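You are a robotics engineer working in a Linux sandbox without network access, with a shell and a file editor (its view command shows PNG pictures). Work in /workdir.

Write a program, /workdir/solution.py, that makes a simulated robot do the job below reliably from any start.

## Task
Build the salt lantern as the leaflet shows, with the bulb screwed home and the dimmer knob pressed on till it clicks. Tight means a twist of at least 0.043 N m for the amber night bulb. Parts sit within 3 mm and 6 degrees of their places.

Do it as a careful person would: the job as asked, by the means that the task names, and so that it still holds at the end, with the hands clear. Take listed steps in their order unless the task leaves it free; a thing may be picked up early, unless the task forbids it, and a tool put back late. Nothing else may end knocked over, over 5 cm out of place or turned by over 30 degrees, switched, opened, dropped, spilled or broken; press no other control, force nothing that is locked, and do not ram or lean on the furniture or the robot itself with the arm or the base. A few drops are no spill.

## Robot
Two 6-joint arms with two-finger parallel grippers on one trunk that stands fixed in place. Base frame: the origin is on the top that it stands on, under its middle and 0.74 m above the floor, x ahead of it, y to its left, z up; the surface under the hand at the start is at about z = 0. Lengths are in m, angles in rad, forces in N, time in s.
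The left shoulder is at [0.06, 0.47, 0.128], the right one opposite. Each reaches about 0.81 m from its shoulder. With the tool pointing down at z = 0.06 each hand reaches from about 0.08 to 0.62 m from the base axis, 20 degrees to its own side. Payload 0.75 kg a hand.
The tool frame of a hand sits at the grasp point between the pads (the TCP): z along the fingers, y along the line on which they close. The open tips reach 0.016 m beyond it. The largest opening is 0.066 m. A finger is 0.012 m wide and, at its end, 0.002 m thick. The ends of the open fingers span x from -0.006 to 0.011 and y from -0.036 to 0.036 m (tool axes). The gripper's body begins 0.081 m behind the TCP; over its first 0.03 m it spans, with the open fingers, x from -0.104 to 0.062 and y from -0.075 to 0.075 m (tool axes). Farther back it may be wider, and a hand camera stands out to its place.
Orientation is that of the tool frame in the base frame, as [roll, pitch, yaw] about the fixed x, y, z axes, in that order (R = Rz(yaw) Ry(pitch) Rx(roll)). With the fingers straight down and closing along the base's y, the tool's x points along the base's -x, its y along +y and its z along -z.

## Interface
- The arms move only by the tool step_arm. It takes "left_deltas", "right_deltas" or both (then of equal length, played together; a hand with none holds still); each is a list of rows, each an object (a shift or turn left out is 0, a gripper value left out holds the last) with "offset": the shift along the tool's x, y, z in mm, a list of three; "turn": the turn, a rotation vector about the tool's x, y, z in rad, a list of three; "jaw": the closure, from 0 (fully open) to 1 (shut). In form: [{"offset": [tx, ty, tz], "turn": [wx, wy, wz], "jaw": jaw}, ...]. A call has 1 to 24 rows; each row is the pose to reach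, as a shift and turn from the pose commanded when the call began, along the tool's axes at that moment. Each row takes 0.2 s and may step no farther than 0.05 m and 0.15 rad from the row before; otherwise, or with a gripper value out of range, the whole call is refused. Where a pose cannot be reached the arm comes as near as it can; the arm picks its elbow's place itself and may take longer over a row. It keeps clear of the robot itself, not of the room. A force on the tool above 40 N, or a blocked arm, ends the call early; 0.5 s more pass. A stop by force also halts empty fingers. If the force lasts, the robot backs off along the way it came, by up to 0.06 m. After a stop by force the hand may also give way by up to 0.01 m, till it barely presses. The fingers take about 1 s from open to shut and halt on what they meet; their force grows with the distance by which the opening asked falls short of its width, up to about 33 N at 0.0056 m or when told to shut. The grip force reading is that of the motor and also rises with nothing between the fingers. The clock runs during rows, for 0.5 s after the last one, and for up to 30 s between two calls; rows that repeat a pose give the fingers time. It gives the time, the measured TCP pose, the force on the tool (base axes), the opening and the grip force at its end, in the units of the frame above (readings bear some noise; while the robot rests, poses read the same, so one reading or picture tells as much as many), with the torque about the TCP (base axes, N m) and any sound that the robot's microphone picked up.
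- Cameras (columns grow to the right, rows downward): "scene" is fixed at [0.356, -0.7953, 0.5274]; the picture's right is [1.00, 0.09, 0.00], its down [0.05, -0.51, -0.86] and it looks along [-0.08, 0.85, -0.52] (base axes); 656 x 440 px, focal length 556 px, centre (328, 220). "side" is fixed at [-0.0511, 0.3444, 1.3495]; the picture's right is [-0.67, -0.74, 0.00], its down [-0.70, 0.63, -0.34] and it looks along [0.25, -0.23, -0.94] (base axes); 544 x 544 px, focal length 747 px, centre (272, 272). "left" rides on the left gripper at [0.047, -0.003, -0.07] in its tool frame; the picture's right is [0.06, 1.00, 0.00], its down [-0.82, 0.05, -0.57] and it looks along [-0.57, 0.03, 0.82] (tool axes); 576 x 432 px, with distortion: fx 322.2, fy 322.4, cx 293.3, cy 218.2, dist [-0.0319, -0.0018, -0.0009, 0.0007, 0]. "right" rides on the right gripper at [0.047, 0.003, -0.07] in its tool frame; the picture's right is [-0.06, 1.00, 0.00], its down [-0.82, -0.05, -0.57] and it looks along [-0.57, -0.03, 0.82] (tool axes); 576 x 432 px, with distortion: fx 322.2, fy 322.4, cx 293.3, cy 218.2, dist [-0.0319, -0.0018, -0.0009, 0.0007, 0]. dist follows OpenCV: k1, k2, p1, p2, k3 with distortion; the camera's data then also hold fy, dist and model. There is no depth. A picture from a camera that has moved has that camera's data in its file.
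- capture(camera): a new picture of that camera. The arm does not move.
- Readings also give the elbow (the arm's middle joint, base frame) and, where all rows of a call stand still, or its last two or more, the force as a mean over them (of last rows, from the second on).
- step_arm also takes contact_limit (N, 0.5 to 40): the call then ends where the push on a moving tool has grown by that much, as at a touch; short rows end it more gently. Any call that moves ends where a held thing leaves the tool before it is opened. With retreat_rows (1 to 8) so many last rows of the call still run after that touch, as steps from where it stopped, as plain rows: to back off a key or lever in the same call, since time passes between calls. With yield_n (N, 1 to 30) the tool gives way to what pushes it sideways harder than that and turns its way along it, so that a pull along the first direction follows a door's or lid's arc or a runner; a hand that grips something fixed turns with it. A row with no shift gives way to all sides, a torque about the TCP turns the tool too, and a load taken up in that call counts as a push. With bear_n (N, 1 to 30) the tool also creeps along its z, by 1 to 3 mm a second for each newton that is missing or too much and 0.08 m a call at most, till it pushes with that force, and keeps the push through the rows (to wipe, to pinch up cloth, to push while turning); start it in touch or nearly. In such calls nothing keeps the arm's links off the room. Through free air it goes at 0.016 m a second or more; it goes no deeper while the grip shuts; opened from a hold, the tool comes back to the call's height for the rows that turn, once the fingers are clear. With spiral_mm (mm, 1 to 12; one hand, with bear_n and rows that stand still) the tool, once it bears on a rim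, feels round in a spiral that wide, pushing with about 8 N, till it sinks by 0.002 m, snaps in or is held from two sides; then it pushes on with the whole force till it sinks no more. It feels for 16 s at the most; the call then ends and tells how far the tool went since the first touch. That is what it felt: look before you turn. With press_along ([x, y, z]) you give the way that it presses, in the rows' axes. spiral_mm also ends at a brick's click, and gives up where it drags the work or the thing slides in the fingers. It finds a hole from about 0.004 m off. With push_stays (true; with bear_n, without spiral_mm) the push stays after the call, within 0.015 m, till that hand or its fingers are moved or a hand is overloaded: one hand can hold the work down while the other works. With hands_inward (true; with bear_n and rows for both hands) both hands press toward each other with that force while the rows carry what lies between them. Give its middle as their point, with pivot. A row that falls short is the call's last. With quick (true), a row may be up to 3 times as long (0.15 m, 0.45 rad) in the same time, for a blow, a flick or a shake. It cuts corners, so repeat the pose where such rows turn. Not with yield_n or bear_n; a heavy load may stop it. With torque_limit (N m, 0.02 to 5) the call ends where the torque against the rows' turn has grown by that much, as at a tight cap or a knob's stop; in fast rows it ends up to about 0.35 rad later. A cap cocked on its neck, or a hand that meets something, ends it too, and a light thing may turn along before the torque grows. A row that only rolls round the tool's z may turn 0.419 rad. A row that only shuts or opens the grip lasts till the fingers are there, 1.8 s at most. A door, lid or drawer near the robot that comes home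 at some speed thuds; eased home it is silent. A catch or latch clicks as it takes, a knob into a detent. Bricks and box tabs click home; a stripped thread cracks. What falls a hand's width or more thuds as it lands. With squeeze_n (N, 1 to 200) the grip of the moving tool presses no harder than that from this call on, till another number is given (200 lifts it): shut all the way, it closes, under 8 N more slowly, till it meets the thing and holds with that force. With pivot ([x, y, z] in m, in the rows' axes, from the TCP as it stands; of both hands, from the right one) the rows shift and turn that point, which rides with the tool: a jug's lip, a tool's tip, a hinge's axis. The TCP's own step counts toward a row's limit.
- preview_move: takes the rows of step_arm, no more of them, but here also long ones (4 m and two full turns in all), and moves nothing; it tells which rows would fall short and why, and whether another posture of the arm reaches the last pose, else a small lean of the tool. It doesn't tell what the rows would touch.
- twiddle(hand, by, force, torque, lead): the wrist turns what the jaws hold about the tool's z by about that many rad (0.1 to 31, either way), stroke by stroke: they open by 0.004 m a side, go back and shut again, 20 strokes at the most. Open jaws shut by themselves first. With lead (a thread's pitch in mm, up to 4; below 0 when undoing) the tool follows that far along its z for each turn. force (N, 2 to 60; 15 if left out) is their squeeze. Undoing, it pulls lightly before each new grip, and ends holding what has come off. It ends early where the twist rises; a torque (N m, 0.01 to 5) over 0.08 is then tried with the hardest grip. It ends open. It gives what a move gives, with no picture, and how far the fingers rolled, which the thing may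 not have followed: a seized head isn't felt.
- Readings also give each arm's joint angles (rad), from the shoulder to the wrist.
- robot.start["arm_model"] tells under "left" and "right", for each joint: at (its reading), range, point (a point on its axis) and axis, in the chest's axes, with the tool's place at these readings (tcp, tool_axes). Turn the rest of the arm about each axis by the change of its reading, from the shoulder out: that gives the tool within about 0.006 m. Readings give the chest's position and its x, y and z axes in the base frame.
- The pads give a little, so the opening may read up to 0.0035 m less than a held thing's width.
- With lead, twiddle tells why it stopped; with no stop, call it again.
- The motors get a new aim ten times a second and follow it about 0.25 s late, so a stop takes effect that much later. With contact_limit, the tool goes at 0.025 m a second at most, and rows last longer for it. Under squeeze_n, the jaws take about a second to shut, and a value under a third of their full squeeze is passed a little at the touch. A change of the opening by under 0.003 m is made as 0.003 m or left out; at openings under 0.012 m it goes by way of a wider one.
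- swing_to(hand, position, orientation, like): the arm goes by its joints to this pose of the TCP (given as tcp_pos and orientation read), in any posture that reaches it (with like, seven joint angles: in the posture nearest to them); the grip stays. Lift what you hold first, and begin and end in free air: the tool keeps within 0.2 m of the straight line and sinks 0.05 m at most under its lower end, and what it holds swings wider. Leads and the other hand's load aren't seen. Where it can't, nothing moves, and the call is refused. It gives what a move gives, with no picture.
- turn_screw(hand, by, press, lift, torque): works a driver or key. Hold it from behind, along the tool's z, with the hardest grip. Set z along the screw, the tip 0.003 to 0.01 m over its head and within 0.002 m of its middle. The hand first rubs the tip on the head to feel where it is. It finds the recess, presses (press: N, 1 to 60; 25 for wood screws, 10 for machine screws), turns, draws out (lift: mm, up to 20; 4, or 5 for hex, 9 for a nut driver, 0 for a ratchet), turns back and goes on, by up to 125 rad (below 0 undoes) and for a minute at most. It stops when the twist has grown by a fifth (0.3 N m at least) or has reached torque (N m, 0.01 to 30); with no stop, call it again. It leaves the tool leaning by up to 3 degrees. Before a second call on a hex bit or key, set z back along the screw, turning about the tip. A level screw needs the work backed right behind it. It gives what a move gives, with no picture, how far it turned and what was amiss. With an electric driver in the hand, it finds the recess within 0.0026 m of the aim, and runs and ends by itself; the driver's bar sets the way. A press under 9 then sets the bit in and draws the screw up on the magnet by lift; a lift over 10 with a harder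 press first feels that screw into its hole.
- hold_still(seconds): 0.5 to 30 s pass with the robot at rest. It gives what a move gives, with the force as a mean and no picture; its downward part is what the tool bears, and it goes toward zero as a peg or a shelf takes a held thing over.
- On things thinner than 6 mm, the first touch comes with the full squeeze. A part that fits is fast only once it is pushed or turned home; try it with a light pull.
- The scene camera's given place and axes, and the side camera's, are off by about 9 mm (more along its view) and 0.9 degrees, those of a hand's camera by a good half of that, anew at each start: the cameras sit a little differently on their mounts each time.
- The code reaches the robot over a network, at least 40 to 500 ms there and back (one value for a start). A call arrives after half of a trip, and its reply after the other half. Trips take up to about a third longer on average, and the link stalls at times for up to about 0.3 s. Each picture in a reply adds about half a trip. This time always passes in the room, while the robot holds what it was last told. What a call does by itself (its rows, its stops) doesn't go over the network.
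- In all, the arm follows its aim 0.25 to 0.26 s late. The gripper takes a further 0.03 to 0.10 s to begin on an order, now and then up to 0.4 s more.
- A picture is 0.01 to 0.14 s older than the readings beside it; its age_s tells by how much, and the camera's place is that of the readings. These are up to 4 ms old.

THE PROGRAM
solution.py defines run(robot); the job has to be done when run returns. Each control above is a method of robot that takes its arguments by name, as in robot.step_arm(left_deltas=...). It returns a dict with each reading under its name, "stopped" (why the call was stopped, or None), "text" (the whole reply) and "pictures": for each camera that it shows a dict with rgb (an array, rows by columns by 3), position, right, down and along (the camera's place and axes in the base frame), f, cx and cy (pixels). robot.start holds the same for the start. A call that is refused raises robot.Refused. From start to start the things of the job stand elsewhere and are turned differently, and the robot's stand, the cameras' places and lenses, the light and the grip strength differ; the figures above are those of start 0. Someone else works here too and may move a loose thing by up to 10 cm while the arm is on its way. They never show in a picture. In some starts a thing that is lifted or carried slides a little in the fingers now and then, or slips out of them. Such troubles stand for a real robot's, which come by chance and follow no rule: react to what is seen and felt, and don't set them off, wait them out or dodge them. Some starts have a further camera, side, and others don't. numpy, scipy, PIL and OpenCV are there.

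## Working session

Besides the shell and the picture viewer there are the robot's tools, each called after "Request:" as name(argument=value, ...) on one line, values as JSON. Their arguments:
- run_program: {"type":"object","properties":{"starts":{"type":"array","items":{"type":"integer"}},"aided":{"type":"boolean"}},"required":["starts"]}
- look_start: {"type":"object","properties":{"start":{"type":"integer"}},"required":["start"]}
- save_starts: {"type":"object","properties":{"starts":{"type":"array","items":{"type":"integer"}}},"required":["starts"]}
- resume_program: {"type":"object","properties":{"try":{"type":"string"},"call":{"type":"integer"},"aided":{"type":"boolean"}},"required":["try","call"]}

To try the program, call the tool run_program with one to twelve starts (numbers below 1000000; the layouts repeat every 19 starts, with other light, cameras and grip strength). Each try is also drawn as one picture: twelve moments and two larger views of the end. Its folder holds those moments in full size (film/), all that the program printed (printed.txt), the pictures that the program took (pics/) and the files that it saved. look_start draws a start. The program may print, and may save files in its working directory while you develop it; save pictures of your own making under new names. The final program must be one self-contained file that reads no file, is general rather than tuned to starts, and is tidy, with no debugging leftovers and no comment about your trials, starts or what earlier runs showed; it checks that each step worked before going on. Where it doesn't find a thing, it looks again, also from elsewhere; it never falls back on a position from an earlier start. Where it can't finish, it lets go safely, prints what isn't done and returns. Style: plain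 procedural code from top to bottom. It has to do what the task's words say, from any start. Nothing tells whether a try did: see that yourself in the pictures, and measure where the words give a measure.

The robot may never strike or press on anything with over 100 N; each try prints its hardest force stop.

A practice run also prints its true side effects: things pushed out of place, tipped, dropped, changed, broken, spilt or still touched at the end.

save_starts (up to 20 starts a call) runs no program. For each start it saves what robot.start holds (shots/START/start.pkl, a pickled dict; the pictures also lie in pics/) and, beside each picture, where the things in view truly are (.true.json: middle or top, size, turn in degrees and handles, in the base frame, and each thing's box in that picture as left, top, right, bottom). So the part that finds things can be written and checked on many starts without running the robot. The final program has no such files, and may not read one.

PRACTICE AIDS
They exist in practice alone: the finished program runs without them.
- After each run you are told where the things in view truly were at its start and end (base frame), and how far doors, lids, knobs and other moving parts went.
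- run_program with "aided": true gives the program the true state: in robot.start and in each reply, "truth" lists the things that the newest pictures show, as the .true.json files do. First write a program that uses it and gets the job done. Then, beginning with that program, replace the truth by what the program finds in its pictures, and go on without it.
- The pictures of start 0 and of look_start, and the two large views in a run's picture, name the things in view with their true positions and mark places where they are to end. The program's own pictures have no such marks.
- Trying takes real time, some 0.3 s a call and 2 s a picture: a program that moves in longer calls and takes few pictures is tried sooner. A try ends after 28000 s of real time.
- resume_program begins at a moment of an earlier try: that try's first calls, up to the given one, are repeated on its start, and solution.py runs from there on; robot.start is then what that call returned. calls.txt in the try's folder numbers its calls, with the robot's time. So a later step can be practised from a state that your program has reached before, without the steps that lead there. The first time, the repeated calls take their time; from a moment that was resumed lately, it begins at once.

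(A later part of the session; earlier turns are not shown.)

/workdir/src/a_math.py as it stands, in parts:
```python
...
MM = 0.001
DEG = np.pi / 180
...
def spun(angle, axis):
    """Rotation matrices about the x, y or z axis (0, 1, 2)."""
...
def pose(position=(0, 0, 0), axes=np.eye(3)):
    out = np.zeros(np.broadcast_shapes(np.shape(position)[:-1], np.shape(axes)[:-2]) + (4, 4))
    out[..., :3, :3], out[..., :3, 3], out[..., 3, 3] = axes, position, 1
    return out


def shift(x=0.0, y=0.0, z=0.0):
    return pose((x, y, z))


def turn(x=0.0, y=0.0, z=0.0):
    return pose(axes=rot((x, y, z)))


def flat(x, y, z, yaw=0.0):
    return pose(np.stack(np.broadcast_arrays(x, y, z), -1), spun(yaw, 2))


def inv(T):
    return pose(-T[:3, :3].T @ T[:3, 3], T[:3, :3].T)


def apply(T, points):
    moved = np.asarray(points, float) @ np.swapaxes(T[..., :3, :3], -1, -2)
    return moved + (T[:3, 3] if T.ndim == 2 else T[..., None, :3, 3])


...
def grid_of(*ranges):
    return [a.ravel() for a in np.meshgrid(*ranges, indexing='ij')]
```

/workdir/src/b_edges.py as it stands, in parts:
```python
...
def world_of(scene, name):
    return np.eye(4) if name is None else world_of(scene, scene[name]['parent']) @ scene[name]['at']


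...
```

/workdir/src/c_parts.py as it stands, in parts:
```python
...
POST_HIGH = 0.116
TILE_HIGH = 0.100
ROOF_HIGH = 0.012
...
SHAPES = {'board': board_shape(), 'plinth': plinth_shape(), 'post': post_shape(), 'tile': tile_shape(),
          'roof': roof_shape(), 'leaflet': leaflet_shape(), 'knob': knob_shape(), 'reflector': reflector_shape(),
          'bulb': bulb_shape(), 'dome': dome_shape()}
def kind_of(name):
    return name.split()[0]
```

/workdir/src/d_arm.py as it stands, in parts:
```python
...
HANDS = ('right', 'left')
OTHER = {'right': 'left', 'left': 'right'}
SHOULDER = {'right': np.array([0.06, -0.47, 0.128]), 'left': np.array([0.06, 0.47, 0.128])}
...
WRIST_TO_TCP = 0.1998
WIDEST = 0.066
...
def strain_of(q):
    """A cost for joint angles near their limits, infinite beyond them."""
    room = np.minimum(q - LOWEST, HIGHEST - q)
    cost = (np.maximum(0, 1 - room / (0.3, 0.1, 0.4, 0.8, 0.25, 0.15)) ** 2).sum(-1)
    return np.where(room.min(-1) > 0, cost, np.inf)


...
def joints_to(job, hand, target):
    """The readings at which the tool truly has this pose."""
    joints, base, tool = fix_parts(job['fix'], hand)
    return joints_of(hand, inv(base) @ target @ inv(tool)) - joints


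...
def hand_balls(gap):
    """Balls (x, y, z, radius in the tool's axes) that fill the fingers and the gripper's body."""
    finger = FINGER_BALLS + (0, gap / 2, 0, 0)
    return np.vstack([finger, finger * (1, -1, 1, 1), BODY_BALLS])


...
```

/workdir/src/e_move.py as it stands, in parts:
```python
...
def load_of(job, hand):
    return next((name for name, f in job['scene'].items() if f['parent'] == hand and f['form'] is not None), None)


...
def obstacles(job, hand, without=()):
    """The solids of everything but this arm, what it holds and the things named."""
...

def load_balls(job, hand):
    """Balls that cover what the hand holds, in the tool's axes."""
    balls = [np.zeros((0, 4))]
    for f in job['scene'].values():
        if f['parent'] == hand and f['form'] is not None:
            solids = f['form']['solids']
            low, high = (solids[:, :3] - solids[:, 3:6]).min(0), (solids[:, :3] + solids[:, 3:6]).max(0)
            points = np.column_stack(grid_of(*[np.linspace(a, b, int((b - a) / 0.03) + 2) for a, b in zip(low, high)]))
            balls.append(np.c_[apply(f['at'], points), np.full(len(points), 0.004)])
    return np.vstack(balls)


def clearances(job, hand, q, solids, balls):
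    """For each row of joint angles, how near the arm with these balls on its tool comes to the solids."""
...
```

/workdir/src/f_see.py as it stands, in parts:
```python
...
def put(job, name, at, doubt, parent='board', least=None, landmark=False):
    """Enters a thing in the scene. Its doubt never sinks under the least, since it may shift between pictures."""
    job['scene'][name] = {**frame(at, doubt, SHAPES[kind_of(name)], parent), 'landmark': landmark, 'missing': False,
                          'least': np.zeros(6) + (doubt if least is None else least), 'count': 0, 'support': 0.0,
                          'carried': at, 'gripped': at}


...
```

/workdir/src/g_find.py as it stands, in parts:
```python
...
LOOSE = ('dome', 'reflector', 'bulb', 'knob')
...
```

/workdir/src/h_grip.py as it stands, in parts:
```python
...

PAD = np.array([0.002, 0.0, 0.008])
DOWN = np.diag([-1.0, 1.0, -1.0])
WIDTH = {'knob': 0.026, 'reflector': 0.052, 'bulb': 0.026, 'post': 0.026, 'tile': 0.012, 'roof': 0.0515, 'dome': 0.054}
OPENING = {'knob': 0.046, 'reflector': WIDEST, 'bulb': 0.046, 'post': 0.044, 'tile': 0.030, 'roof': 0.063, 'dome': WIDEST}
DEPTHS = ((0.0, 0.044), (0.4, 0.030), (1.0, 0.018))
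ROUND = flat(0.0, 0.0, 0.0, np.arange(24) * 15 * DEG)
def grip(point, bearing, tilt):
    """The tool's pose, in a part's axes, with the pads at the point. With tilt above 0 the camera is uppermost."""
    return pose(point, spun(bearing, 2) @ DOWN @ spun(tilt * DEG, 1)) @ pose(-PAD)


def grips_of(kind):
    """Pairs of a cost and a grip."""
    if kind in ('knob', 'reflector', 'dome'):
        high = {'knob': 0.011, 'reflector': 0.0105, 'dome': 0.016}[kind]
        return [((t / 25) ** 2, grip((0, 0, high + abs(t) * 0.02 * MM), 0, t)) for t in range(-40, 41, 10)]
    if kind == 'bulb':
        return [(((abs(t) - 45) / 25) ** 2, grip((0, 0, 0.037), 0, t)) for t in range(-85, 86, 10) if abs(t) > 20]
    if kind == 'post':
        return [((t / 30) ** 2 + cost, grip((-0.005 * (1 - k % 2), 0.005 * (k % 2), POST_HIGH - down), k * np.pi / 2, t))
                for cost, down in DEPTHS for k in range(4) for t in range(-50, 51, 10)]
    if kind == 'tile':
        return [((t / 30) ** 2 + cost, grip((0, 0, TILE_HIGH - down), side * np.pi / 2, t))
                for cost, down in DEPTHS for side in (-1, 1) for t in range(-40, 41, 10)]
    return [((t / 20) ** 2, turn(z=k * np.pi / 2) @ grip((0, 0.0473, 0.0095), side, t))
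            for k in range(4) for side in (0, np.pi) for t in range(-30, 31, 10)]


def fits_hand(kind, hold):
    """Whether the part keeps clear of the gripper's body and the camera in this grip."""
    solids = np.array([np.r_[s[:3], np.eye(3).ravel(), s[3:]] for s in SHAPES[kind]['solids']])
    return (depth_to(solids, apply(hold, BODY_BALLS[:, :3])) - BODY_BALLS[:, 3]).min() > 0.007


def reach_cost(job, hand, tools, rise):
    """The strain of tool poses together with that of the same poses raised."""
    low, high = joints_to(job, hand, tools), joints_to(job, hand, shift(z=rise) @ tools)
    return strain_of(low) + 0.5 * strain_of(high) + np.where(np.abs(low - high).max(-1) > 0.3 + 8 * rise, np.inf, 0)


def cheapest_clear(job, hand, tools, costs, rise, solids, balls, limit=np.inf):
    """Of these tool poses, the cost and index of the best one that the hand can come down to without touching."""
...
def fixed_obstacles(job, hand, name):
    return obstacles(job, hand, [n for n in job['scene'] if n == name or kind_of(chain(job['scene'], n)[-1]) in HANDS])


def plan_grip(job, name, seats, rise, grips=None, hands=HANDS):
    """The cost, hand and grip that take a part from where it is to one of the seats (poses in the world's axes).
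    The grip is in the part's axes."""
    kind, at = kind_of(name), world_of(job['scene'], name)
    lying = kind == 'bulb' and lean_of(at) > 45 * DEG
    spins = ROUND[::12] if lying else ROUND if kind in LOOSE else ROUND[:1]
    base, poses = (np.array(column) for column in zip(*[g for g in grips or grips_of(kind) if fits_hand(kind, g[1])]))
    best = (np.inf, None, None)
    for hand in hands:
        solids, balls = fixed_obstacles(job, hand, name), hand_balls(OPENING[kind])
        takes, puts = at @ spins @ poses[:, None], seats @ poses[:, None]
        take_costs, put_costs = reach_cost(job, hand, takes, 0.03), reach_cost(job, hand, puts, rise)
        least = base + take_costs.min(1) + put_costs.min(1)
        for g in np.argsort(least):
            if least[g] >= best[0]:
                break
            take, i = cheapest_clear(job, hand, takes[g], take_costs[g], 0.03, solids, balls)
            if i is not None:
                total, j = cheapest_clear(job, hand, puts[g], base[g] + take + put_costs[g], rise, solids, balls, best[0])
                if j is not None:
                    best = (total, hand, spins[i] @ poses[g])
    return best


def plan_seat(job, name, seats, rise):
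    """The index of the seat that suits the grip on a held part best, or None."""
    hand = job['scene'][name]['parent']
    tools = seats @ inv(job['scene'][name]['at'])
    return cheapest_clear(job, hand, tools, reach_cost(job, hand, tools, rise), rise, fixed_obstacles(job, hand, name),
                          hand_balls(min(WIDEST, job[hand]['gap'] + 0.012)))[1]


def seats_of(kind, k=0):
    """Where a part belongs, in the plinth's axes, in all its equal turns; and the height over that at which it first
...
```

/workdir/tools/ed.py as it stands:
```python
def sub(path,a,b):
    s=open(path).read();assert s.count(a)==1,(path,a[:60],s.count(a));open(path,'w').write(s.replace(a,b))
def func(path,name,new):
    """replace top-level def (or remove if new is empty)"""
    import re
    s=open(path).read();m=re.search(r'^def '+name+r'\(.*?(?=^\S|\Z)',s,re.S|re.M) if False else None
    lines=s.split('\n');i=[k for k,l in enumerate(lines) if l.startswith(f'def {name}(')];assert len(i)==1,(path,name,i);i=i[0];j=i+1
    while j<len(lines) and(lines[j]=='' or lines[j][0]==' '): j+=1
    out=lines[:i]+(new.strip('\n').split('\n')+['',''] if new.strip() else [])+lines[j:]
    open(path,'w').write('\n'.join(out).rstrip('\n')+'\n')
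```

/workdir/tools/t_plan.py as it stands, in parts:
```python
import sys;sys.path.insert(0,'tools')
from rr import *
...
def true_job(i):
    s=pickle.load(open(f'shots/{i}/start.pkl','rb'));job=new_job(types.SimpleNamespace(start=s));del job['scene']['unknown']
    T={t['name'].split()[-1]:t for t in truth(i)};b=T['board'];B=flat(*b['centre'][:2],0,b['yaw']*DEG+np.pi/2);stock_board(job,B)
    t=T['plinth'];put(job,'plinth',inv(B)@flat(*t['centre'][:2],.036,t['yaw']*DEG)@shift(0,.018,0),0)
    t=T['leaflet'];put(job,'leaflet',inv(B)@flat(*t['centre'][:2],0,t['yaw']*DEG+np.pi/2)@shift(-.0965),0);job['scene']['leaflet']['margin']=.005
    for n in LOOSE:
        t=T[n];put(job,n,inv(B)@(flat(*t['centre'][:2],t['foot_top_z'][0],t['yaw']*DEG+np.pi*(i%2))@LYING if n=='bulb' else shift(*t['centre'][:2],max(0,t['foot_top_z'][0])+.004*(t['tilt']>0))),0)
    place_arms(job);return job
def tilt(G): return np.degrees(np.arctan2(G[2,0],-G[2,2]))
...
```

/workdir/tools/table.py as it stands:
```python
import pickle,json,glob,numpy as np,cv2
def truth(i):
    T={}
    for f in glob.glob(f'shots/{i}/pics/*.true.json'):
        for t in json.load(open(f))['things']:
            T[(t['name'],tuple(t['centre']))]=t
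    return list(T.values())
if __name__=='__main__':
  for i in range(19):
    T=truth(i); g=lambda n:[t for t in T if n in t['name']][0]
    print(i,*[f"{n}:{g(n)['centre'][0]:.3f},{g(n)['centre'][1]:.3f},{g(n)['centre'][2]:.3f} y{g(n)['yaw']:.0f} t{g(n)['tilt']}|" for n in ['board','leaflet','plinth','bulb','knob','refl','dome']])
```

```bash
cd /workdir; grep -rh -i "snap" runs/*/log.txt runs/*/printed.txt 2>/dev/null | cut -c1-220 | head -3
python3 - <<'E'
import sys;sys.path.insert(0,'tools')
from ed import *
# ---- grips
func('src/h_grip.py','grips_of','''def grips_of(kind):
    """Pairs of a cost and a grip with which a part can be built in."""
    if kind in ('knob', 'reflector', 'dome'):
        return [((t / 25) ** 2, grip((0, 0, WAIST[kind] + abs(t) * 0.02 * MM), 0, t)) for t in range(-40, 41, 10)]
    if kind == 'bulb':
        return [(0.0, pose((0, 0, 0.041 + PAD[2]), DOWN))]
    if kind == 'post':
        return [((t / 30) ** 2 + cost, post_grip(POST_HIGH - down, k, t))
                for cost, down in DEPTHS for k in range(4) for t in range(-50, 51, 10)]
    if kind == 'tile':
        return [((t / 30) ** 2 + cost, grip((0, 0, TILE_HIGH - down), side * np.pi / 2, t))
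                for cost, down in DEPTHS for side in (-1, 1) for t in range(-40, 41, 10)]
    return [((t / 20) ** 2, turn(z=k * np.pi / 2) @ grip((0, 0.0473, 0.0095), side, t))
            for k in range(4) for side in (0, np.pi) for t in range(-30, 31, 10)]


def any_grips(kind):
    """Pairs of a cost and a grip with which a part can be taken up however it lies, and be handed over."""
    tilts = range(-165, 181, 15)
    if kind in LOOSE:
        return [(0.0, grip((0, 0, WAIST[kind]), 0, t)) for t in tilts]
    if kind == 'post':
        return [(abs(z - 0.04) * 15, post_grip(z, k, t)) for z in (0.02, 0.04, 0.065, 0.095) for k in range(4) for t in tilts]
    if kind == 'tile':
        return [(0.0, grip((0, 0, TILE_HIGH / 2), side * np.pi / 2, t) @ shift(z=-out))
                for out in (0.01, 0.03) for side in (-1, 1) for t in tilts]
    return [(cost, over @ hold) for cost, hold in grips_of(kind) for over in (np.eye(4), shift(z=ROOF_HIGH) @ turn(x=np.pi))]
''')
sub('src/h_grip.py','''DEPTHS = (''','''WAIST = {'knob': 0.011, 'reflector': 0.0105, 'dome': 0.016, 'bulb': 0.026}
DEPTHS = (''')
sub('src/h_grip.py','''def grips_of(kind):''','''def post_grip(high, k, tilt):
    """The pads lie beside the groove that they would else sink into."""
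    return grip((-0.005 * (1 - k % 2), 0.005 * (k % 2), high), k * np.pi / 2, tilt)


def grips_of(kind):''')
func('src/h_grip.py','plan_grip','''def takes_of(job, name, hand, grips):
    """The costs of the grips that fit, the part's equal turns, and the costs of reaching each grip at each turn."""
    kind, at = kind_of(name), world_of(job['scene'], name)
    spins = ROUND[:1] if kind not in LOOSE else ROUND if abs(at[2, 2]) > 0.9 else ROUND[::12]
    base, holds = (np.array(column) for column in zip(*[g for g in grips if fits_hand(kind, g[1])]))
    tools = at @ spins @ holds[:, None]
    return base, holds, spins, reach_cost(job, hand, tools, 0.03) + 3 * np.abs(tools[..., 2, 1])


def plan_grip(job, name, seats, rise):
    """The cost, hand and grip that take a part from where it is to one of the seats (poses in the world's axes).
    The grip is in the part's axes."""
    kind, at = kind_of(name), world_of(job['scene'], name)
    best = (np.inf, None, None)
    for hand in HANDS:
        solids, balls = fixed_obstacles(job, hand, name), hand_balls(OPENING[kind])
        base, holds, spins, take_costs = takes_of(job, name, hand, grips_of(kind))
        put_costs = reach_cost(job, hand, seats @ holds[:, None], rise)
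        least = base + take_costs.min(1) + put_costs.min(1)
        for g in np.argsort(least):
            if least[g] >= best[0]:
                break
            take, i = cheapest_clear(job, hand, at @ spins @ holds[g], take_costs[g], 0.03, solids, balls)
            if i is not None:
                total, j = cheapest_clear(job, hand, seats @ holds[g], base[g] + take + put_costs[g], rise, solids, balls, best[0])
                if j is not None:
                    best = (total, hand, spins[i] @ holds[g])
    return best


def final_grips(job, name, hand, seats, rise):
    """Pairs of a cost and a grip with which this hand can bring a part to one of the seats."""
    kind = kind_of(name)
    solids, balls = fixed_obstacles(job, hand, name), hand_balls(OPENING[kind])
    found = []
    for base, hold in grips_of(kind):
        if fits_hand(kind, hold):
            cost, j = cheapest_clear(job, hand, seats @ hold, base + reach_cost(job, hand, seats @ hold, rise), rise, solids, balls)
            if j is not None:
                found.append((cost, hold))
    return sorted(found, key=lambda pair: pair[0])[:30]


def room_between(kind, first, second):
    """How near two hands come when one takes a part, with the second grip, from the other."""
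    def swept(hold, gap, backs):
        balls = hand_balls(gap)
        return np.vstack([np.c_[apply(hold @ shift(z=-back), balls[:, :3]), balls[:, 3]] for back in backs])

    gaps = []
    for staying, moving in ((first, second), (second, first)):
        a, b = swept(staying, WIDTH[kind], (0,)), swept(moving, OPENING[kind], (0, 0.012, 0.03, 0.06))
        gaps.append((np.linalg.norm(a[:, None, :3] - b[:, :3], axis=2) - a[:, 3:] - b[:, 3]).min())
    return min(gaps)


def plan_handover(job, name, giver, first, grips):
    """The cost, the giver's tool pose and the taker's grip (one of these) for passing a part on in the air."""
    kind, taker = kind_of(name), OTHER[giver]
    options = []
    for cost, hold in grips:
        for spin in ROUND[::2] if kind in LOOSE else ROUND[:1]:
            room = room_between(kind, first, spin @ hold)
            if room > 0.001:
                options.append((cost + 5 * max(0, 1 - room / 0.012) ** 2, spin @ hold))
    x, y, z, bearing, lean, roll = grid_of((0.21, 0.28, 0.35), (-0.1, 0.0, 0.1), (0.15, 0.21, 0.28), np.arange(-4, 5) * 20 * DEG,
                                           np.arange(0, 101, 20) * DEG, np.arange(12) * 30 * DEG)
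    bearing = bearing + np.arctan2(y - SHOULDER[taker][1], x - SHOULDER[taker][0])
    tools = pose(np.c_[x, y, z], spun(bearing, 2) @ spun(np.pi - lean, 1) @ spun(roll, 2))
    costs = 8 * z + lean ** 2 + sum(strain_of(joints_to(job, taker, tools @ shift(z=-back))) for back in (0, 0.06))
    tools, costs = tools[np.argsort(costs)[:6000]], np.sort(costs)[:6000]
    solids = fixed_obstacles(job, giver, name)
    best = (np.inf, None, None)
    for cost, hold in sorted(options, key=lambda pair: pair[0])[:5]:
        others = tools @ inv(hold) @ first
        totals = cost + costs + sum(strain_of(joints_to(job, giver, others @ shift(z=-back))) for back in (0, 0.06))
        apart = WRIST_TO_TCP * (others[:, 1, 2] - tools[:, 1, 2]) * np.sign(SHOULDER[taker][1])
        totals[apart < 0.12] = np.inf
        for i in np.argsort(totals)[:30]:
            if totals[i] < best[0] and all(
                    clearances(job, hand, joints_to(job, hand, tool), solids,
                               np.vstack([hand_balls(OPENING[kind]), part_balls(kind, inv(grasp))]))[0] > 0.025
                    for hand, tool, grasp in ((taker, tools[i], hold), (giver, others[i], first))):
                best = (totals[i], others[i], hold)
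    return best


def plan_relay(job, name, seats, rise):
    """The cost, hand and grip for taking a part up so that the other hand can take it over and bring it to a seat."""
    kind, at = kind_of(name), world_of(job['scene'], name)
    best = (np.inf, None, None)
    for hand in HANDS:
        solids, balls = fixed_obstacles(job, hand, name), hand_balls(OPENING[kind])
        base, holds, spins, costs = takes_of(job, name, hand, any_grips(kind))
        tools = at @ spins @ holds[:, None]
        costs = costs + base[:, None] + 2 * (1 + tools[..., 2, 2])
        takes = [(*cheapest_clear(job, hand, tools[g], costs[g], 0.03, solids, balls), g) for g in range(len(holds))]
        takes = sorted(take for take in takes if take[1] is not None)[:8]
        grips = final_grips(job, name, OTHER[hand], seats, rise) if takes else []
        for cost, i, g in takes:
            if cost + 2 < best[0]:
                total = cost + plan_handover(job, name, hand, spins[i] @ holds[g], grips)[0]
                if total < best[0]:
                    best = (total, hand, spins[i] @ holds[g])
    return best
''')
func('src/h_grip.py','plan_seat','''def plan_seat(job, name, seats, rise):
    """The cost and index of the seat that suits the grip on a held part best; the index is None if none does."""
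    hand = job['scene'][name]['parent']
    tools = seats @ inv(job['scene'][name]['at'])
    return cheapest_clear(job, hand, tools, reach_cost(job, hand, tools, rise), rise, fixed_obstacles(job, hand, name),
                          hand_balls(min(WIDEST, job[hand]['gap'] + 0.012)))
''')
func('src/e_move.py','load_balls','''def part_balls(kind, at):
    solids = SHAPES[kind]['solids']
    low, high = (solids[:, :3] - solids[:, 3:6]).min(0), (solids[:, :3] + solids[:, 3:6]).max(0)
    points = np.column_stack(grid_of(*[np.linspace(a, b, int((b - a) / 0.03) + 2) for a, b in zip(low, high)]))
    return np.c_[apply(at, points), np.full(len(points), 0.004)]


def load_balls(job, hand):
    """Balls that cover what the hand holds, in the tool's axes."""
    name = load_of(job, hand)
    return part_balls(kind_of(name), job['scene'][name]['at']) if name else np.zeros((0, 4))
''')
sub('src/h_grip.py',"PAD = np.array","LOOSE_X = 0\nPAD = np.array")
sub('src/h_grip.py',"LOOSE_X = 0\n","")
E
cat > tools/t_relay.py <<'E'
from t_plan import *
for i in range(19):
    job=true_job(i);sc=job['scene'];P=world_of(sc,'plinth');t=time.time()
    for n in('knob','reflector'): put(job,n,seats_of(n)[0][0],0,'plinth')
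    seats,entry=seats_of('bulb');c,h,G=plan_relay(job,'bulb',P@seats,entry+.012)
    if h is None: print(i,'none');continue
    c2,T,g=plan_handover(job,'bulb',h,G,final_grips(job,'bulb',OTHER[h],P@seats,entry+.012))
    print(i,f'{c:.1f} {c2:.1f}',h,f'{tilt(G):.0f}',T[:3,3]*1e3,joints_to(job,h,T),joints_to(job,OTHER[h],T@inv(G)@g),f"room {room_between('bulb',G,g)*1e3:.1f} {time.time()-t:.1f}s")
E
cd tools; sed -i "s#sys.path.insert(0,'tools')#sys.path.insert(0,'/workdir/tools')#" t_plan.py; cd ..; python3 tools/t_relay.py
```

```text
[54] SAYS step_arm None heard: snap
[87] SAYS step_arm None heard: snap
0 2.9 2.2 right 90 [ 212.6 -115.4  128.9] [0.7 0.2 2.3 1.5 1.2 0.9] [-1.3  0.6  0.9 -0.1  1.3  1.5] room 7.0 1.7s
1 2.2 2.2 right 90 [ 212.6 -115.4  128.9] [0.7 0.2 2.3 1.5 1.2 0.9] [-1.3  0.6  0.9 -0.1  1.3  1.5] room 7.0 0.5s
2 none
3 2.2 2.1 right -105 [ 218.9 -112.9  131.1] [ 0.6  0.3  2.2  1.5  1.5 -2.5] [-1.4  0.6  0.9  0.1  1.3  1.2] room 7.2 0.9s
4 none
5 none
6 2.3 2.3 right -90 [354.6  86.  133. ] [ 0.8  0.7  1.3  1.4  1.  -1.8] [-0.8  0.2  1.6 -0.2  1.  -1.1] room 6.8 1.0s
7 none
8 none
9 2.2 2.2 right 90 [292.9  91.3 128.9] [0.9 0.8 1.1 1.3 1.3 1.1] [-1.2  0.1  1.7  0.3  1.1 -2. ] room 7.0 0.9s
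10 none
11 none
12 none
13 2.3 2.2 right 90 [ 212.6 -115.4  128.9] [0.7 0.2 2.3 1.5 1.2 0.9] [-1.3  0.6  0.9 -0.1  1.3  1.5] room 7.0 0.4s
14 2.3 2.3 right -90 [354.6  86.  133. ] [ 0.8  0.7  1.3  1.4  1.  -1.8] [-0.8  0.2  1.6 -0.2  1.  -1.1] room 6.8 0.3s
15 none
16 none
17 none
18 none
```

```bash
cd /workdir; cat > tools/t_dbg.py <<'E'
from t_plan import *
np.set_printoptions(precision=2)
for i in (2,4,5,7,8):
    job=true_job(i);sc=job['scene'];P=world_of(sc,'plinth');t=time.time()
    for n in('knob','reflector'): put(job,n,seats_of(n)[0][0],0,'plinth')
    seats,entry=seats_of('bulb');at=world_of(sc,'bulb');hand='right';name=kind='bulb'
    solids, balls = fixed_obstacles(job, hand, name), hand_balls(OPENING[kind])
    base, holds, spins, costs = takes_of(job, name, hand, any_grips(kind))
    tools = at @ spins @ holds[:, None]
    takes = [(*cheapest_clear(job, hand, tools[g], costs[g], 0.03, solids, balls), g) for g in range(len(holds))]
    fg=final_grips(job,'bulb','left',P@seats,entry+.012)
    print(i,at[:3,3],[(round(c,1),round(tilt(holds[g]))) for c,j,g in takes if j is not None],[c for c,_ in fg],P[:2,3])
E
python3 tools/t_dbg.py
```

```text
2 [ 0.49 -0.23  0.02] [] [np.float64(0.006646594644855606)] [ 0.32 -0.01]
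4 [ 0.09 -0.2   0.01] [] [np.float64(0.0)] [ 0.26 -0.01]
5 [ 0.32 -0.33  0.02] [(np.float64(0.1), -135), (np.float64(0.0), -120), (np.float64(0.0), -105), (np.float64(0.0), 90), (np.float64(0.0), 105), (np.float64(0.1), 120), (np.float64(0.1), 135)] [np.float64(0.0)] [ 0.3  -0.01]
7 [ 0.33 -0.29  0.02] [(np.float64(0.7), -135), (np.float64(0.1), -120), (np.float64(0.0), -105), (np.float64(0.0), -90), (np.float64(0.0), -75), (np.float64(0.0), -60), (np.float64(0.0), -45), (np.float64(1.1), 30), (np.float64(0.2), 45), (np.float64(0.1), 60), (np.float64(0.0), 75), (np.float64(0.0), 90), (np.float64(0.0), 105), (np.float64(0.2), 120)] [np.float64(0.0)] [0.24 0.13]
8 [ 0.29 -0.29  0.02] [(np.float64(0.1), -135), (np.float64(0.0), -120), (np.float64(0.5), -105), (np.float64(0.0), 105), (np.float64(0.0), 120), (np.float64(0.1), 135)] [] [ 0.35 -0.05]
```

```bash
cd /workdir; cat > tools/t_dbg.py <<'E'
from t_plan import *
np.set_printoptions(precision=2)
for i in (2,4):
    job=true_job(i);sc=job['scene'];P=world_of(sc,'plinth');t=time.time()
    for n in('knob','reflector'): put(job,n,seats_of(n)[0][0],0,'plinth')
    seats,entry=seats_of('bulb');at=world_of(sc,'bulb');hand='right';name=kind='bulb'
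    solids, balls = fixed_obstacles(job, hand, name), hand_balls(OPENING[kind])
    base, holds, spins, costs = takes_of(job, name, hand, any_grips(kind))
    tools = at @ spins @ holds[:, None]
    print(i,apply(at,(0,0,.03)),at[:3,2])
    for g in range(len(holds)):
        for s in range(2):
            if np.isfinite(costs[g,s]):
                q=joints_to(job,hand,tools[g,s]);r={n:clearances(job,hand,q,obstacles(job,hand,[m for m in sc if m!=n]),balls)[0] for n in sc if sc[n]['form'] is not None and kind_of(n) not in HANDS+('bulb',)}
                print('  ',round(tilt(holds[g])),s,round(costs[g,s],1),[(n,round(v*1e3,1)) for n,v in r.items() if v<.003])
E
python3 tools/t_dbg.py | cut -c1-150
```

```text
2 [ 0.48 -0.25  0.02] [-0.28 -0.96  0.  ]
   -135 0 0.9 [('board', np.float64(-1.7)), ('post 0', np.float64(-7.5)), ('post 1', np.float64(-13.4)), ('leaflet', np.float64(-14.4))]
   -120 0 0.0 [('board', np.float64(-1.7)), ('post 0', np.float64(-16.1)), ('post 1', np.float64(-13.0))]
   -105 0 0.0 [('board', np.float64(-1.1)), ('post 0', np.float64(-15.9)), ('post 1', np.float64(2.9))]
   -90 0 0.0 [('board', np.float64(-0.4)), ('post 0', np.float64(-17.6))]
   -75 0 0.0 [('board', np.float64(-0.6)), ('post 0', np.float64(-12.0))]
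   -60 0 0.0 [('board', np.float64(-0.5))]
   -45 0 0.0 [('board', np.float64(-0.1))]
   -30 0 0.0 [('room', np.float64(-28.9)), ('board', np.float64(-29.1))]
   -30 1 1.3 [('room', np.float64(-125.3)), ('board', np.float64(-37.0))]
   -15 0 0.0 [('room', np.float64(-66.4)), ('board', np.float64(-18.9))]
   -15 1 0.5 [('room', np.float64(-74.9)), ('board', np.float64(-28.9))]
   0 0 0.2 [('room', np.float64(-100.0)), ('board', np.float64(-34.0))]
   0 1 0.2 [('room', np.float64(-47.0)), ('board', np.float64(-30.0))]
   15 0 0.3 [('room', np.float64(-127.5)), ('board', np.float64(-25.1))]
   15 1 0.0 [('room', np.float64(-22.1)), ('board', np.float64(-13.9))]
   30 0 1.2 [('room', np.float64(-146.9)), ('board', np.float64(-39.6))]
   30 1 0.0 [('board', np.float64(-1.6))]
   45 1 0.0 [('board', np.float64(-0.1))]
   60 1 0.0 [('board', np.float64(-0.5))]
   75 1 0.0 [('board', np.float64(-0.6)), ('post 0', np.float64(-14.7))]
   90 1 0.0 [('board', np.float64(-0.4)), ('post 0', np.float64(-16.0))]
   105 1 0.0 [('board', np.float64(-1.1)), ('post 0', np.float64(-17.1)), ('post 1', np.float64(-0.8))]
   120 1 0.0 [('board', np.float64(-1.7)), ('post 0', np.float64(-14.2)), ('post 1', np.float64(-12.0))]
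   135 1 1.1 [('board', np.float64(-1.7)), ('post 0', np.float64(-2.3)), ('post 1', np.float64(-12.8)), ('leaflet', np.float64(-16.7))]
4 [ 0.12 -0.19  0.01] [0.98 0.19 0.  ]
   -165 0 0.6 [('room', np.float64(-33.1))]
   -165 1 0.0 [('room', np.float64(-138.5))]
   -150 0 0.1 [('room', np.float64(-6.6))]
   -150 1 1.4 [('room', np.float64(-157.9))]
   -135 0 0.2 [('room', np.float64(-1.6))]
   -120 0 0.1 [('room', np.float64(-1.7))]
   -105 0 0.0 [('room', np.float64(-1.3))]
   -90 0 0.0 [('room', np.float64(-0.5))]
   -75 0 0.0 [('room', np.float64(-1.1))]
   -60 0 0.0 [('room', np.float64(-1.2))]
   -45 0 0.0 [('room', np.float64(-1.2)), ('board', np.float64(-13.9))]
   -30 0 0.0 [('room', np.float64(-39.9)), ('board', np.float64(-21.9)), ('post 2', np.float64(-26.9)), ('post 3', np.float64(2.6)), ('plinth', np.flo
   -15 0 0.0 [('room', np.float64(-77.4)), ('board', np.float64(-24.2)), ('post 2', np.float64(-41.8)), ('post 3', np.float64(-10.5)), ('plinth', np.f
   0 0 0.1 [('room', np.float64(-111.0)), ('board', np.float64(-48.0)), ('post 2', np.float64(-42.0)), ('post 3', np.float64(-19.8)), ('plinth', np.fl
   0 1 0.2 [('room', np.float64(-58.0)), ('board', np.float64(-52.0)), ('post 2', np.float64(-46.0)), ('post 3', np.float64(-19.8)), ('plinth', np.flo
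   15 1 0.0 [('room', np.float64(-33.1)), ('board', np.float64(-27.7)), ('post 2', np.float64(-40.8)), ('post 3', np.float64(-10.5)), ('plinth', np.fl
   30 1 0.0 [('room', np.float64(-6.6)), ('board', np.float64(-20.5)), ('post 2', np.float64(-24.9)), ('plinth', np.float64(-0.3))]
   45 1 0.0 [('room', np.float64(-1.6)), ('board', np.float64(-1.3))]
   60 1 0.0 [('room', np.float64(-1.7))]
   75 1 0.0 [('room', np.float64(-1.3))]
   90 1 0.0 [('room', np.float64(-0.5))]
   105 1 0.1 [('room', np.float64(-1.1))]
   120 1 0.1 [('room', np.float64(-1.2))]
   135 1 0.1 [('room', np.float64(-1.2))]
   150 1 0.1 [('room', np.float64(-39.9))]
   165 1 0.0 [('room', np.float64(-77.4))]
   180 1 0.0 [('room', np.float64(-111.0))]
```

```bash
cd /workdir; python3 - <<'E'
import sys;sys.path.insert(0,'tools')
from ed import *
sub('tools/t_plan.py',"flat(*t['centre'][:2],t['foot_top_z'][0],t['yaw']*DEG+np.pi*(i%2))","flat(*t['centre'][:2],t['centre'][2]-.013,t['yaw']*DEG+np.pi*(i%2))")
sub('src/h_grip.py','''        for i in np.argsort(totals)[:30]:
            if totals[i] < best[0] and all(
                    clearances(job, hand, joints_to(job, hand, tool), solids,
                               np.vstack([hand_balls(OPENING[kind]), part_balls(kind, inv(grasp))]))[0] > 0.025
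                    for hand, tool, grasp in ((taker, tools[i], hold), (giver, others[i], first))):
                best = (totals[i], others[i], hold)
    return best
''','''        for some in np.array_split(np.argsort(totals)[:600], 12):
            if totals[some[0]] >= best[0]:
                break
            for hand, poses, grasp in ((taker, tools, hold), (giver, others, first)):
                balls = np.vstack([hand_balls(OPENING[kind]), part_balls(kind, inv(grasp))])
                totals[some[clearances(job, hand, joints_to(job, hand, poses[some]), solids, balls) < 0.025]] = np.inf
            i = some[np.argmin(totals[some])]
            if totals[i] < best[0]:
                best = (totals[i], others[i], hold)
    return best


def plan_passing(job, name, giver, first, seats, rise):
    """Like plan_handover, toward a grip that suits a seat: at once, or else after handing the part back."""
    kind = kind_of(name)
    cost, tool, hold = plan_handover(job, name, giver, first, final_grips(job, name, OTHER[giver], seats, rise))
    if cost < 7:
        return cost, tool, hold
    lasts = final_grips(job, name, giver, seats, rise)[:6]
    grips = [(7 + base, between) for base, between in any_grips(kind) if fits_hand(kind, between) and any(
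        room_between(kind, between, spin @ last) > 0.005 for _, last in lasts for spin in spins_of(kind)[::6])]
    return min((cost, tool, hold), plan_handover(job, name, giver, first, grips), key=lambda plan: plan[0])
''')
sub('src/h_grip.py',"for spin in ROUND[::2] if kind in LOOSE else ROUND[:1]:","for spin in spins_of(kind)[::2]:")
sub('src/h_grip.py',"    spins = ROUND[:1] if kind not in LOOSE else ROUND if abs(at[2, 2]) > 0.9 else ROUND[::12]\n","    spins = spins_of(kind)[::1 if abs(at[2, 2]) > 0.9 else 12]\n")
sub('src/h_grip.py','''def takes_of(''','''def spins_of(kind):
    return ROUND if kind in LOOSE else ROUND[:1]


def takes_of(''')
sub('src/h_grip.py','''        takes = sorted(take for take in takes if take[1] is not None)[:8]
        grips = final_grips(job, name, OTHER[hand], seats, rise) if takes else []
        for cost, i, g in takes:
            if cost + 2 < best[0]:
                total = cost + plan_handover(job, name, hand, spins[i] @ holds[g], grips)[0]
''','''        for cost, i, g in sorted(take for take in takes if take[1] is not None)[:5]:
            if cost + 2 < best[0]:
                total = cost + plan_passing(job, name, hand, spins[i] @ holds[g], seats, rise)[0]
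''')
E
cat > tools/t_relay.py <<'E'
from t_plan import *
for i in range(19):
    job=true_job(i);sc=job['scene'];P=world_of(sc,'plinth');t=time.time()
    for n in('knob','reflector'): put(job,n,seats_of(n)[0][0],0,'plinth')
    seats,entry=seats_of('bulb');c,h,G=plan_relay(job,'bulb',P@seats,entry+.012)
    if h is None: print(i,'none');continue
    out=f'{i} {c:.1f} {h} {tilt(G):.0f} {time.time()-t:.1f}s'
    for k in range(3):
        c2,T,g=plan_passing(job,'bulb',h,G,P@seats,entry+.012)
        if T is None: out+=' FAIL';break
        out+=f" | {c2:.1f} {(T[:3,3]*1e3).round()} room {room_between('bulb',G,g)*1e3:.1f} t{np.degrees(np.arccos(-g[2,2])):.0f}"
        h,G=OTHER[h],g
        if -g[2,2]>.99 and c2<7: break
    print(out)
E
python3 tools/t_relay.py
```

```text
0 2.2 right 105 0.5s | 2.1 [288.  79. 133.] room 8.5 t0
1 2.2 right 90 0.5s | 2.2 [ 213. -115.  129.] room 7.0 t0
2 none
3 2.2 right -105 0.6s | 2.1 [ 219. -113.  131.] room 7.2 t0
4 2.2 right 90 1.2s | 2.2 [353.  85. 129.] room 7.0 t0
5 2.2 right 105 0.9s | 2.1 [288.  79. 133.] room 8.5 t0
6 2.2 right 105 0.8s | 2.1 [225.  83. 134.] room 8.5 t0
7 2.2 right 90 1.0s | 2.2 [269.  89. 129.] room 7.0 t0
8 none
9 2.2 right 105 1.0s | 2.1 [288.  79. 133.] room 8.5 t0
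10 2.2 right 90 1.9s | 2.2 [268. -10. 129.] room 7.0 t0
11 2.5 left -105 0.8s | 2.5 [230. -93. 137.] room 7.2 t0
12 none
13 2.2 right 105 0.4s | 2.1 [ 207. -121.  132.] room 8.5 t0
14 2.3 right -90 0.3s | 2.3 [355.  86. 133.] room 6.8 t0
15 none
16 none
17 none
18 2.3 right -90 0.6s | 2.3 [216.  86. 133.] room 6.8 t0
```

```bash
cd /workdir; cat > tools/t_dbg.py <<'E'
from t_plan import *
np.set_printoptions(precision=2)
for i in (2,8,12,15,16,17):
    job=true_job(i);sc=job['scene'];P=world_of(sc,'plinth');t=time.time()
    for n in('knob','reflector'): put(job,n,seats_of(n)[0][0],0,'plinth')
    seats,entry=seats_of('bulb');at=world_of(sc,'bulb');hand='right';name=kind='bulb'
    solids, balls = fixed_obstacles(job, hand, name), hand_balls(OPENING[kind])
    base, holds, spins, costs = takes_of(job, name, hand, any_grips(kind))
    tools = at @ spins @ holds[:, None]
    takes = [(*cheapest_clear(job, hand, tools[g], costs[g], 0.03, solids, balls), g) for g in range(len(holds))]
    fg=[final_grips(job,'bulb',h,P@seats,entry+.012) for h in HANDS]
    print(i,[(round(tilt(holds[g]))) for c,j,g in takes if j is not None],[[float(c) for c,_ in f] for f in fg],P[:2,3])
last=grips_of('bulb')[0][1];first=grip((0,0,.026),0,90)
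for b,g in any_grips('bulb'):
    print(round(tilt(g)),fits_hand('bulb',g),round(max(room_between('bulb',g,s@last) for s in ROUND)*1e3,1),round(max(room_between('bulb',first,s@g) for s in ROUND)*1e3,1),end=' | ')
E
python3 tools/t_dbg.py | cut -c1-1500
```

```text
2 [] [[0.0], [0.006646594644855606]] [ 0.32 -0.01]
8 [-135, -120, -105, 105, 120, 135] [[0.0], []] [ 0.35 -0.05]
12 [] [[], [0.0]] [0.35 0.05]
15 [] [[0.0], [0.0]] [0.27 0.02]
16 [] [[0.0], [0.16989685565764714]] [ 0.28 -0.04]
17 [] [[0.0], []] [ 0.36 -0.05]
-165 True 16.7 0.7 | -150 True 16.4 -0.4 | -135 True 13.6 0.1 | -120 True 9.8 -0.1 | -105 True 7.2 -0.4 | -90 True 6.8 -0.4 | -75 True -4.6 -0.4 | -60 True -25.2 -0.1 | -45 True -51.4 0.1 | -30 True -61.1 1.7 | -15 True -57.4 2.0 | 0 True -86.4 4.9 | 15 True -48.8 0.7 | 30 True -34.4 0.9 | 45 True -22.4 0.4 | 60 True -11.4 -0.1 | 75 True 2.5 -0.4 | 90 True 7.0 -0.4 | 105 True 8.5 -0.4 | 120 True 11.6 0.2 | 135 True 15.6 0.1 | 150 True 16.9 0.5 | 165 True 17.1 0.3 | 180 True 17.2 1.3 | 
```

```bash
cd /workdir; cat > tools/t_dbg.py <<'E'
from t_plan import *
np.set_printoptions(precision=2)
for i in (2,12,15,16,17):
    job=true_job(i);sc=job['scene'];P=world_of(sc,'plinth');t=time.time()
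    for n in('knob','reflector'): put(job,n,seats_of(n)[0][0],0,'plinth')
    seats,entry=seats_of('bulb');at=world_of(sc,'bulb');hand='right';name=kind='bulb'
    solids, balls = fixed_obstacles(job, hand, name), hand_balls(OPENING[kind])
    base, holds, spins, costs = takes_of(job, name, hand, any_grips(kind))
    tools = at @ spins @ holds[:, None]
    print(i,apply(inv(sc['board']['at'])@at,(0,0,.03)),at[:3,2],end=' ')
    for g in range(len(holds)):
        for s in range(2):
            if np.isfinite(costs[g,s]) and 40<abs(tilt(holds[g]))<140:
                q=joints_to(job,hand,np.array([tools[g,s]@shift(z=-d) for d in(0,.02,.04,.06)]));r={n:clearances(job,hand,q,obstacles(job,hand,[m for m in sc if m!=n]),balls).min() for n in sc if sc[n]['form'] is not None and kind_of(n) not in HANDS+('bulb',)}
                n=min(r,key=r.get);print(f'{round(tilt(holds[g]))}:{n.replace(" ","")}{r[n]*1e3:.0f}',end=' ')
    print()
E
python3 tools/t_dbg.py | cut -c1-400
```

```text
2 [ 0.14 -0.25  0.02] [-0.28 -0.96  0.  ] -135:leaflet-14 -120:post0-16 -105:post0-16 -90:post0-18 -75:post0-12 -60:board-0 -45:board-0 45:board-0 60:board-0 75:post0-15 90:post0-16 105:post0-17 120:post0-14 135:leaflet-17 
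12 [ 0.22 -0.26  0.01] [-0.91 -0.41  0.  ] 60:leaflet-3 75:leaflet-12 90:leaflet-25 
15 [-0.01 -0.31  0.02] [ 0.09 -1.    0.  ] -135:post3-20 -120:post3-20 -105:post3-7 -90:dome-3 -75:dome-3 -60:dome-3 -45:dome-6 45:dome-5 60:dome-3 75:dome-3 90:dome-3 105:post3-3 120:post3-19 135:post3-22 
16 [ 0.13 -0.24  0.02] [-0.86  0.52  0.  ] -135:leaflet-32 -120:leaflet-18 -105:post0-5 -90:post0-14 -75:post0-19 -60:post2-26 -45:post2-26 45:post1-24 60:post0-26 75:post0-21 90:post0-23 105:leaflet-15 120:leaflet-21 135:leaflet-34 
17 [-0.15 -0.12  0.01] [-0.05  1.    0.  ] -135:board-3 -120:board-3 -105:board-2 -90:board-1 -75:board-2 -60:board-2 -45:plinth-9 45:board-3 60:board-3 75:board-2 90:board-1 105:board-2 120:board-2 135:board-2 
```

```bash
cd /workdir; python3 - <<'E'
import sys;sys.path.insert(0,'tools')
from ed import *
sub('src/h_grip.py',"return [(0.0, pose((0, 0, 0.041 + PAD[2]), DOWN))]","return [(cost, pose((0, 0, high + PAD[2]), DOWN)) for cost, high in ((0.0, 0.041), (0.8, 0.045))]")
sub('src/h_grip.py','''        return [(0.0, grip((0, 0, WAIST[kind]), 0, t)) for t in tilts]
''','''        heights = ((0.0, WAIST[kind]), (1.5, 0.042))[:1 + (kind == 'bulb')]
        return [(cost + 150 * out, grip((0, 0, high), 0, t) @ shift(z=-out))
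                for cost, high in heights for out in (0, 0.0035) for t in tilts]
''')
sub('src/h_grip.py',"'bulb': 0.046,","'bulb': 0.039,")
sub('src/h_grip.py',"    spins = spins_of(kind)[::1 if abs(at[2, 2]) > 0.9 else 12]\n","    spins = spins_of(kind)\n")
sub('src/h_grip.py',"    return base, holds, spins, reach_cost(job, hand, tools, 0.03) + 3 * np.abs(tools[..., 2, 1])",
"    slant = np.abs(tools[..., 2, 1])\n    costs = reach_cost(job, hand, tools, 0.03) + 3 * slant\n    return base, holds, spins, np.where((slant < 0.6) & (tools[..., 2, 2] < -0.3), costs, np.inf)")
sub('src/h_grip.py','''        takes = [(*cheapest_clear(job, hand, tools[g], costs[g], 0.03, solids, balls), g) for g in range(len(holds))]
        for cost, i, g in sorted(take for take in takes if take[1] is not None)[:5]:
''','''        takes = [(np.inf, None, 0)] * 6
        for g in np.argsort(costs.min(1)):
            takes = sorted(takes + [(*cheapest_clear(job, hand, tools[g], costs[g], 0.03, solids, balls, takes[-1][0]), g)],
                           key=lambda take: take[0])[:6]
        for cost, i, g in takes:
''')
sub('src/h_grip.py',"if room > 0.001:","if room > 0.0005:")
sub('src/h_grip.py',"5 * max(0, 1 - room / 0.012) ** 2","6 * max(0, 1 - room / 0.009) ** 2")
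sub('src/h_grip.py',"lasts = final_grips(job, name, giver, seats, rise)[:6]","lasts = (final_grips(job, name, giver, seats, rise) or final_grips(job, name, OTHER[giver], seats, rise))[:6]")
E
python3 tools/t_relay.py
```

```text
0 1.8 right -105 0.3s | 1.7 [ 213. -115.  131.] room 6.9 t0
1 1.8 right 90 0.2s | 1.8 [ 213. -115.  129.] room 6.3 t0
2 3.4 right 90 0.3s | 2.0 [219. -17. 130.] room 6.0 t0
3 2.0 right -90 0.2s | 2.0 [213. -14. 133.] room 6.1 t0
4 2.0 right -90 0.3s | 2.0 [282.  86. 133.] room 6.1 t0
5 1.8 right 90 0.4s | 1.8 [269.  89. 129.] room 6.3 t0
6 2.0 right -90 0.2s | 2.0 [355.  86. 133.] room 6.1 t0
7 2.0 right -90 0.2s | 2.0 [ 213. -114.  133.] room 6.1 t0
8 12.5 right -105 5.0s | 11.9 [212. -12. 140.] room 2.6 t180 | 9.2 [202. 104. 139.] room 5.7 t75 | 9.6 [218.  -7. 145.] room 4.9 t180
9 2.0 right -90 0.3s | 2.0 [282.  86. 133.] room 6.1 t0
10 2.0 right -90 0.2s | 2.0 [282.  86. 133.] room 6.1 t0
11 2.1 left -105 0.9s | 2.0 [230. -93. 137.] room 6.9 t0
12 4.5 right 75 2.2s | 3.0 [220.  83. 129.] room 5.5 t0
13 1.8 right 105 0.3s | 1.8 [ 207. -121.  132.] room 8.1 t0
14 2.0 right -90 0.2s | 2.0 [355.  86. 133.] room 6.1 t0
15 3.6 right -90 0.4s | 1.9 [356.  83. 134.] room 6.1 t0
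16 3.4 right -105 0.7s | 1.9 [ 196. -111.  130.] room 7.3 t0
17 8.8 left 75 11.3s | 5.6 [272. -88. 144.] room 2.2 t0
18 2.0 right -90 0.3s | 2.0 [ 213. -114.  133.] room 6.1 t0
```

```bash
cd /workdir; python3 - <<'E'
import sys;sys.path.insert(0,'tools')
from ed import *
sub('src/h_grip.py',"room_between(kind, between, spin @ last) > 0.005 for _, last in lasts for spin in spins_of(kind)[::6])]","between[:3, 2] @ (spin @ last)[:3, 2] > -0.6 and room_between(kind, between, spin @ last) > 0.005\n        for _, last in lasts for spin in spins_of(kind)[::6])]")
sub('src/h_grip.py',"(1.5, 0.042)","(0.6, 0.042)")
sub('src/h_grip.py',"takes = [(np.inf, None, 0)] * 6","takes = [(np.inf, None, 0)] * 10")
sub('src/h_grip.py',"key=lambda take: take[0])[:6]","key=lambda take: take[0])[:10]")
E
python3 tools/t_relay.py | awk '$2>3.9'
```

```text
8 14.5 right 120 6.4s | 13.7 [ 185. -109.  152.] room 1.9 t105 | 3.5 [268.   8. 138.] room 5.1 t0
12 4.5 right 75 6.0s | 3.0 [220.  83. 129.] room 5.5 t0
17 7.9 left 75 11.7s | 5.6 [272. -88. 144.] room 2.2 t0
```

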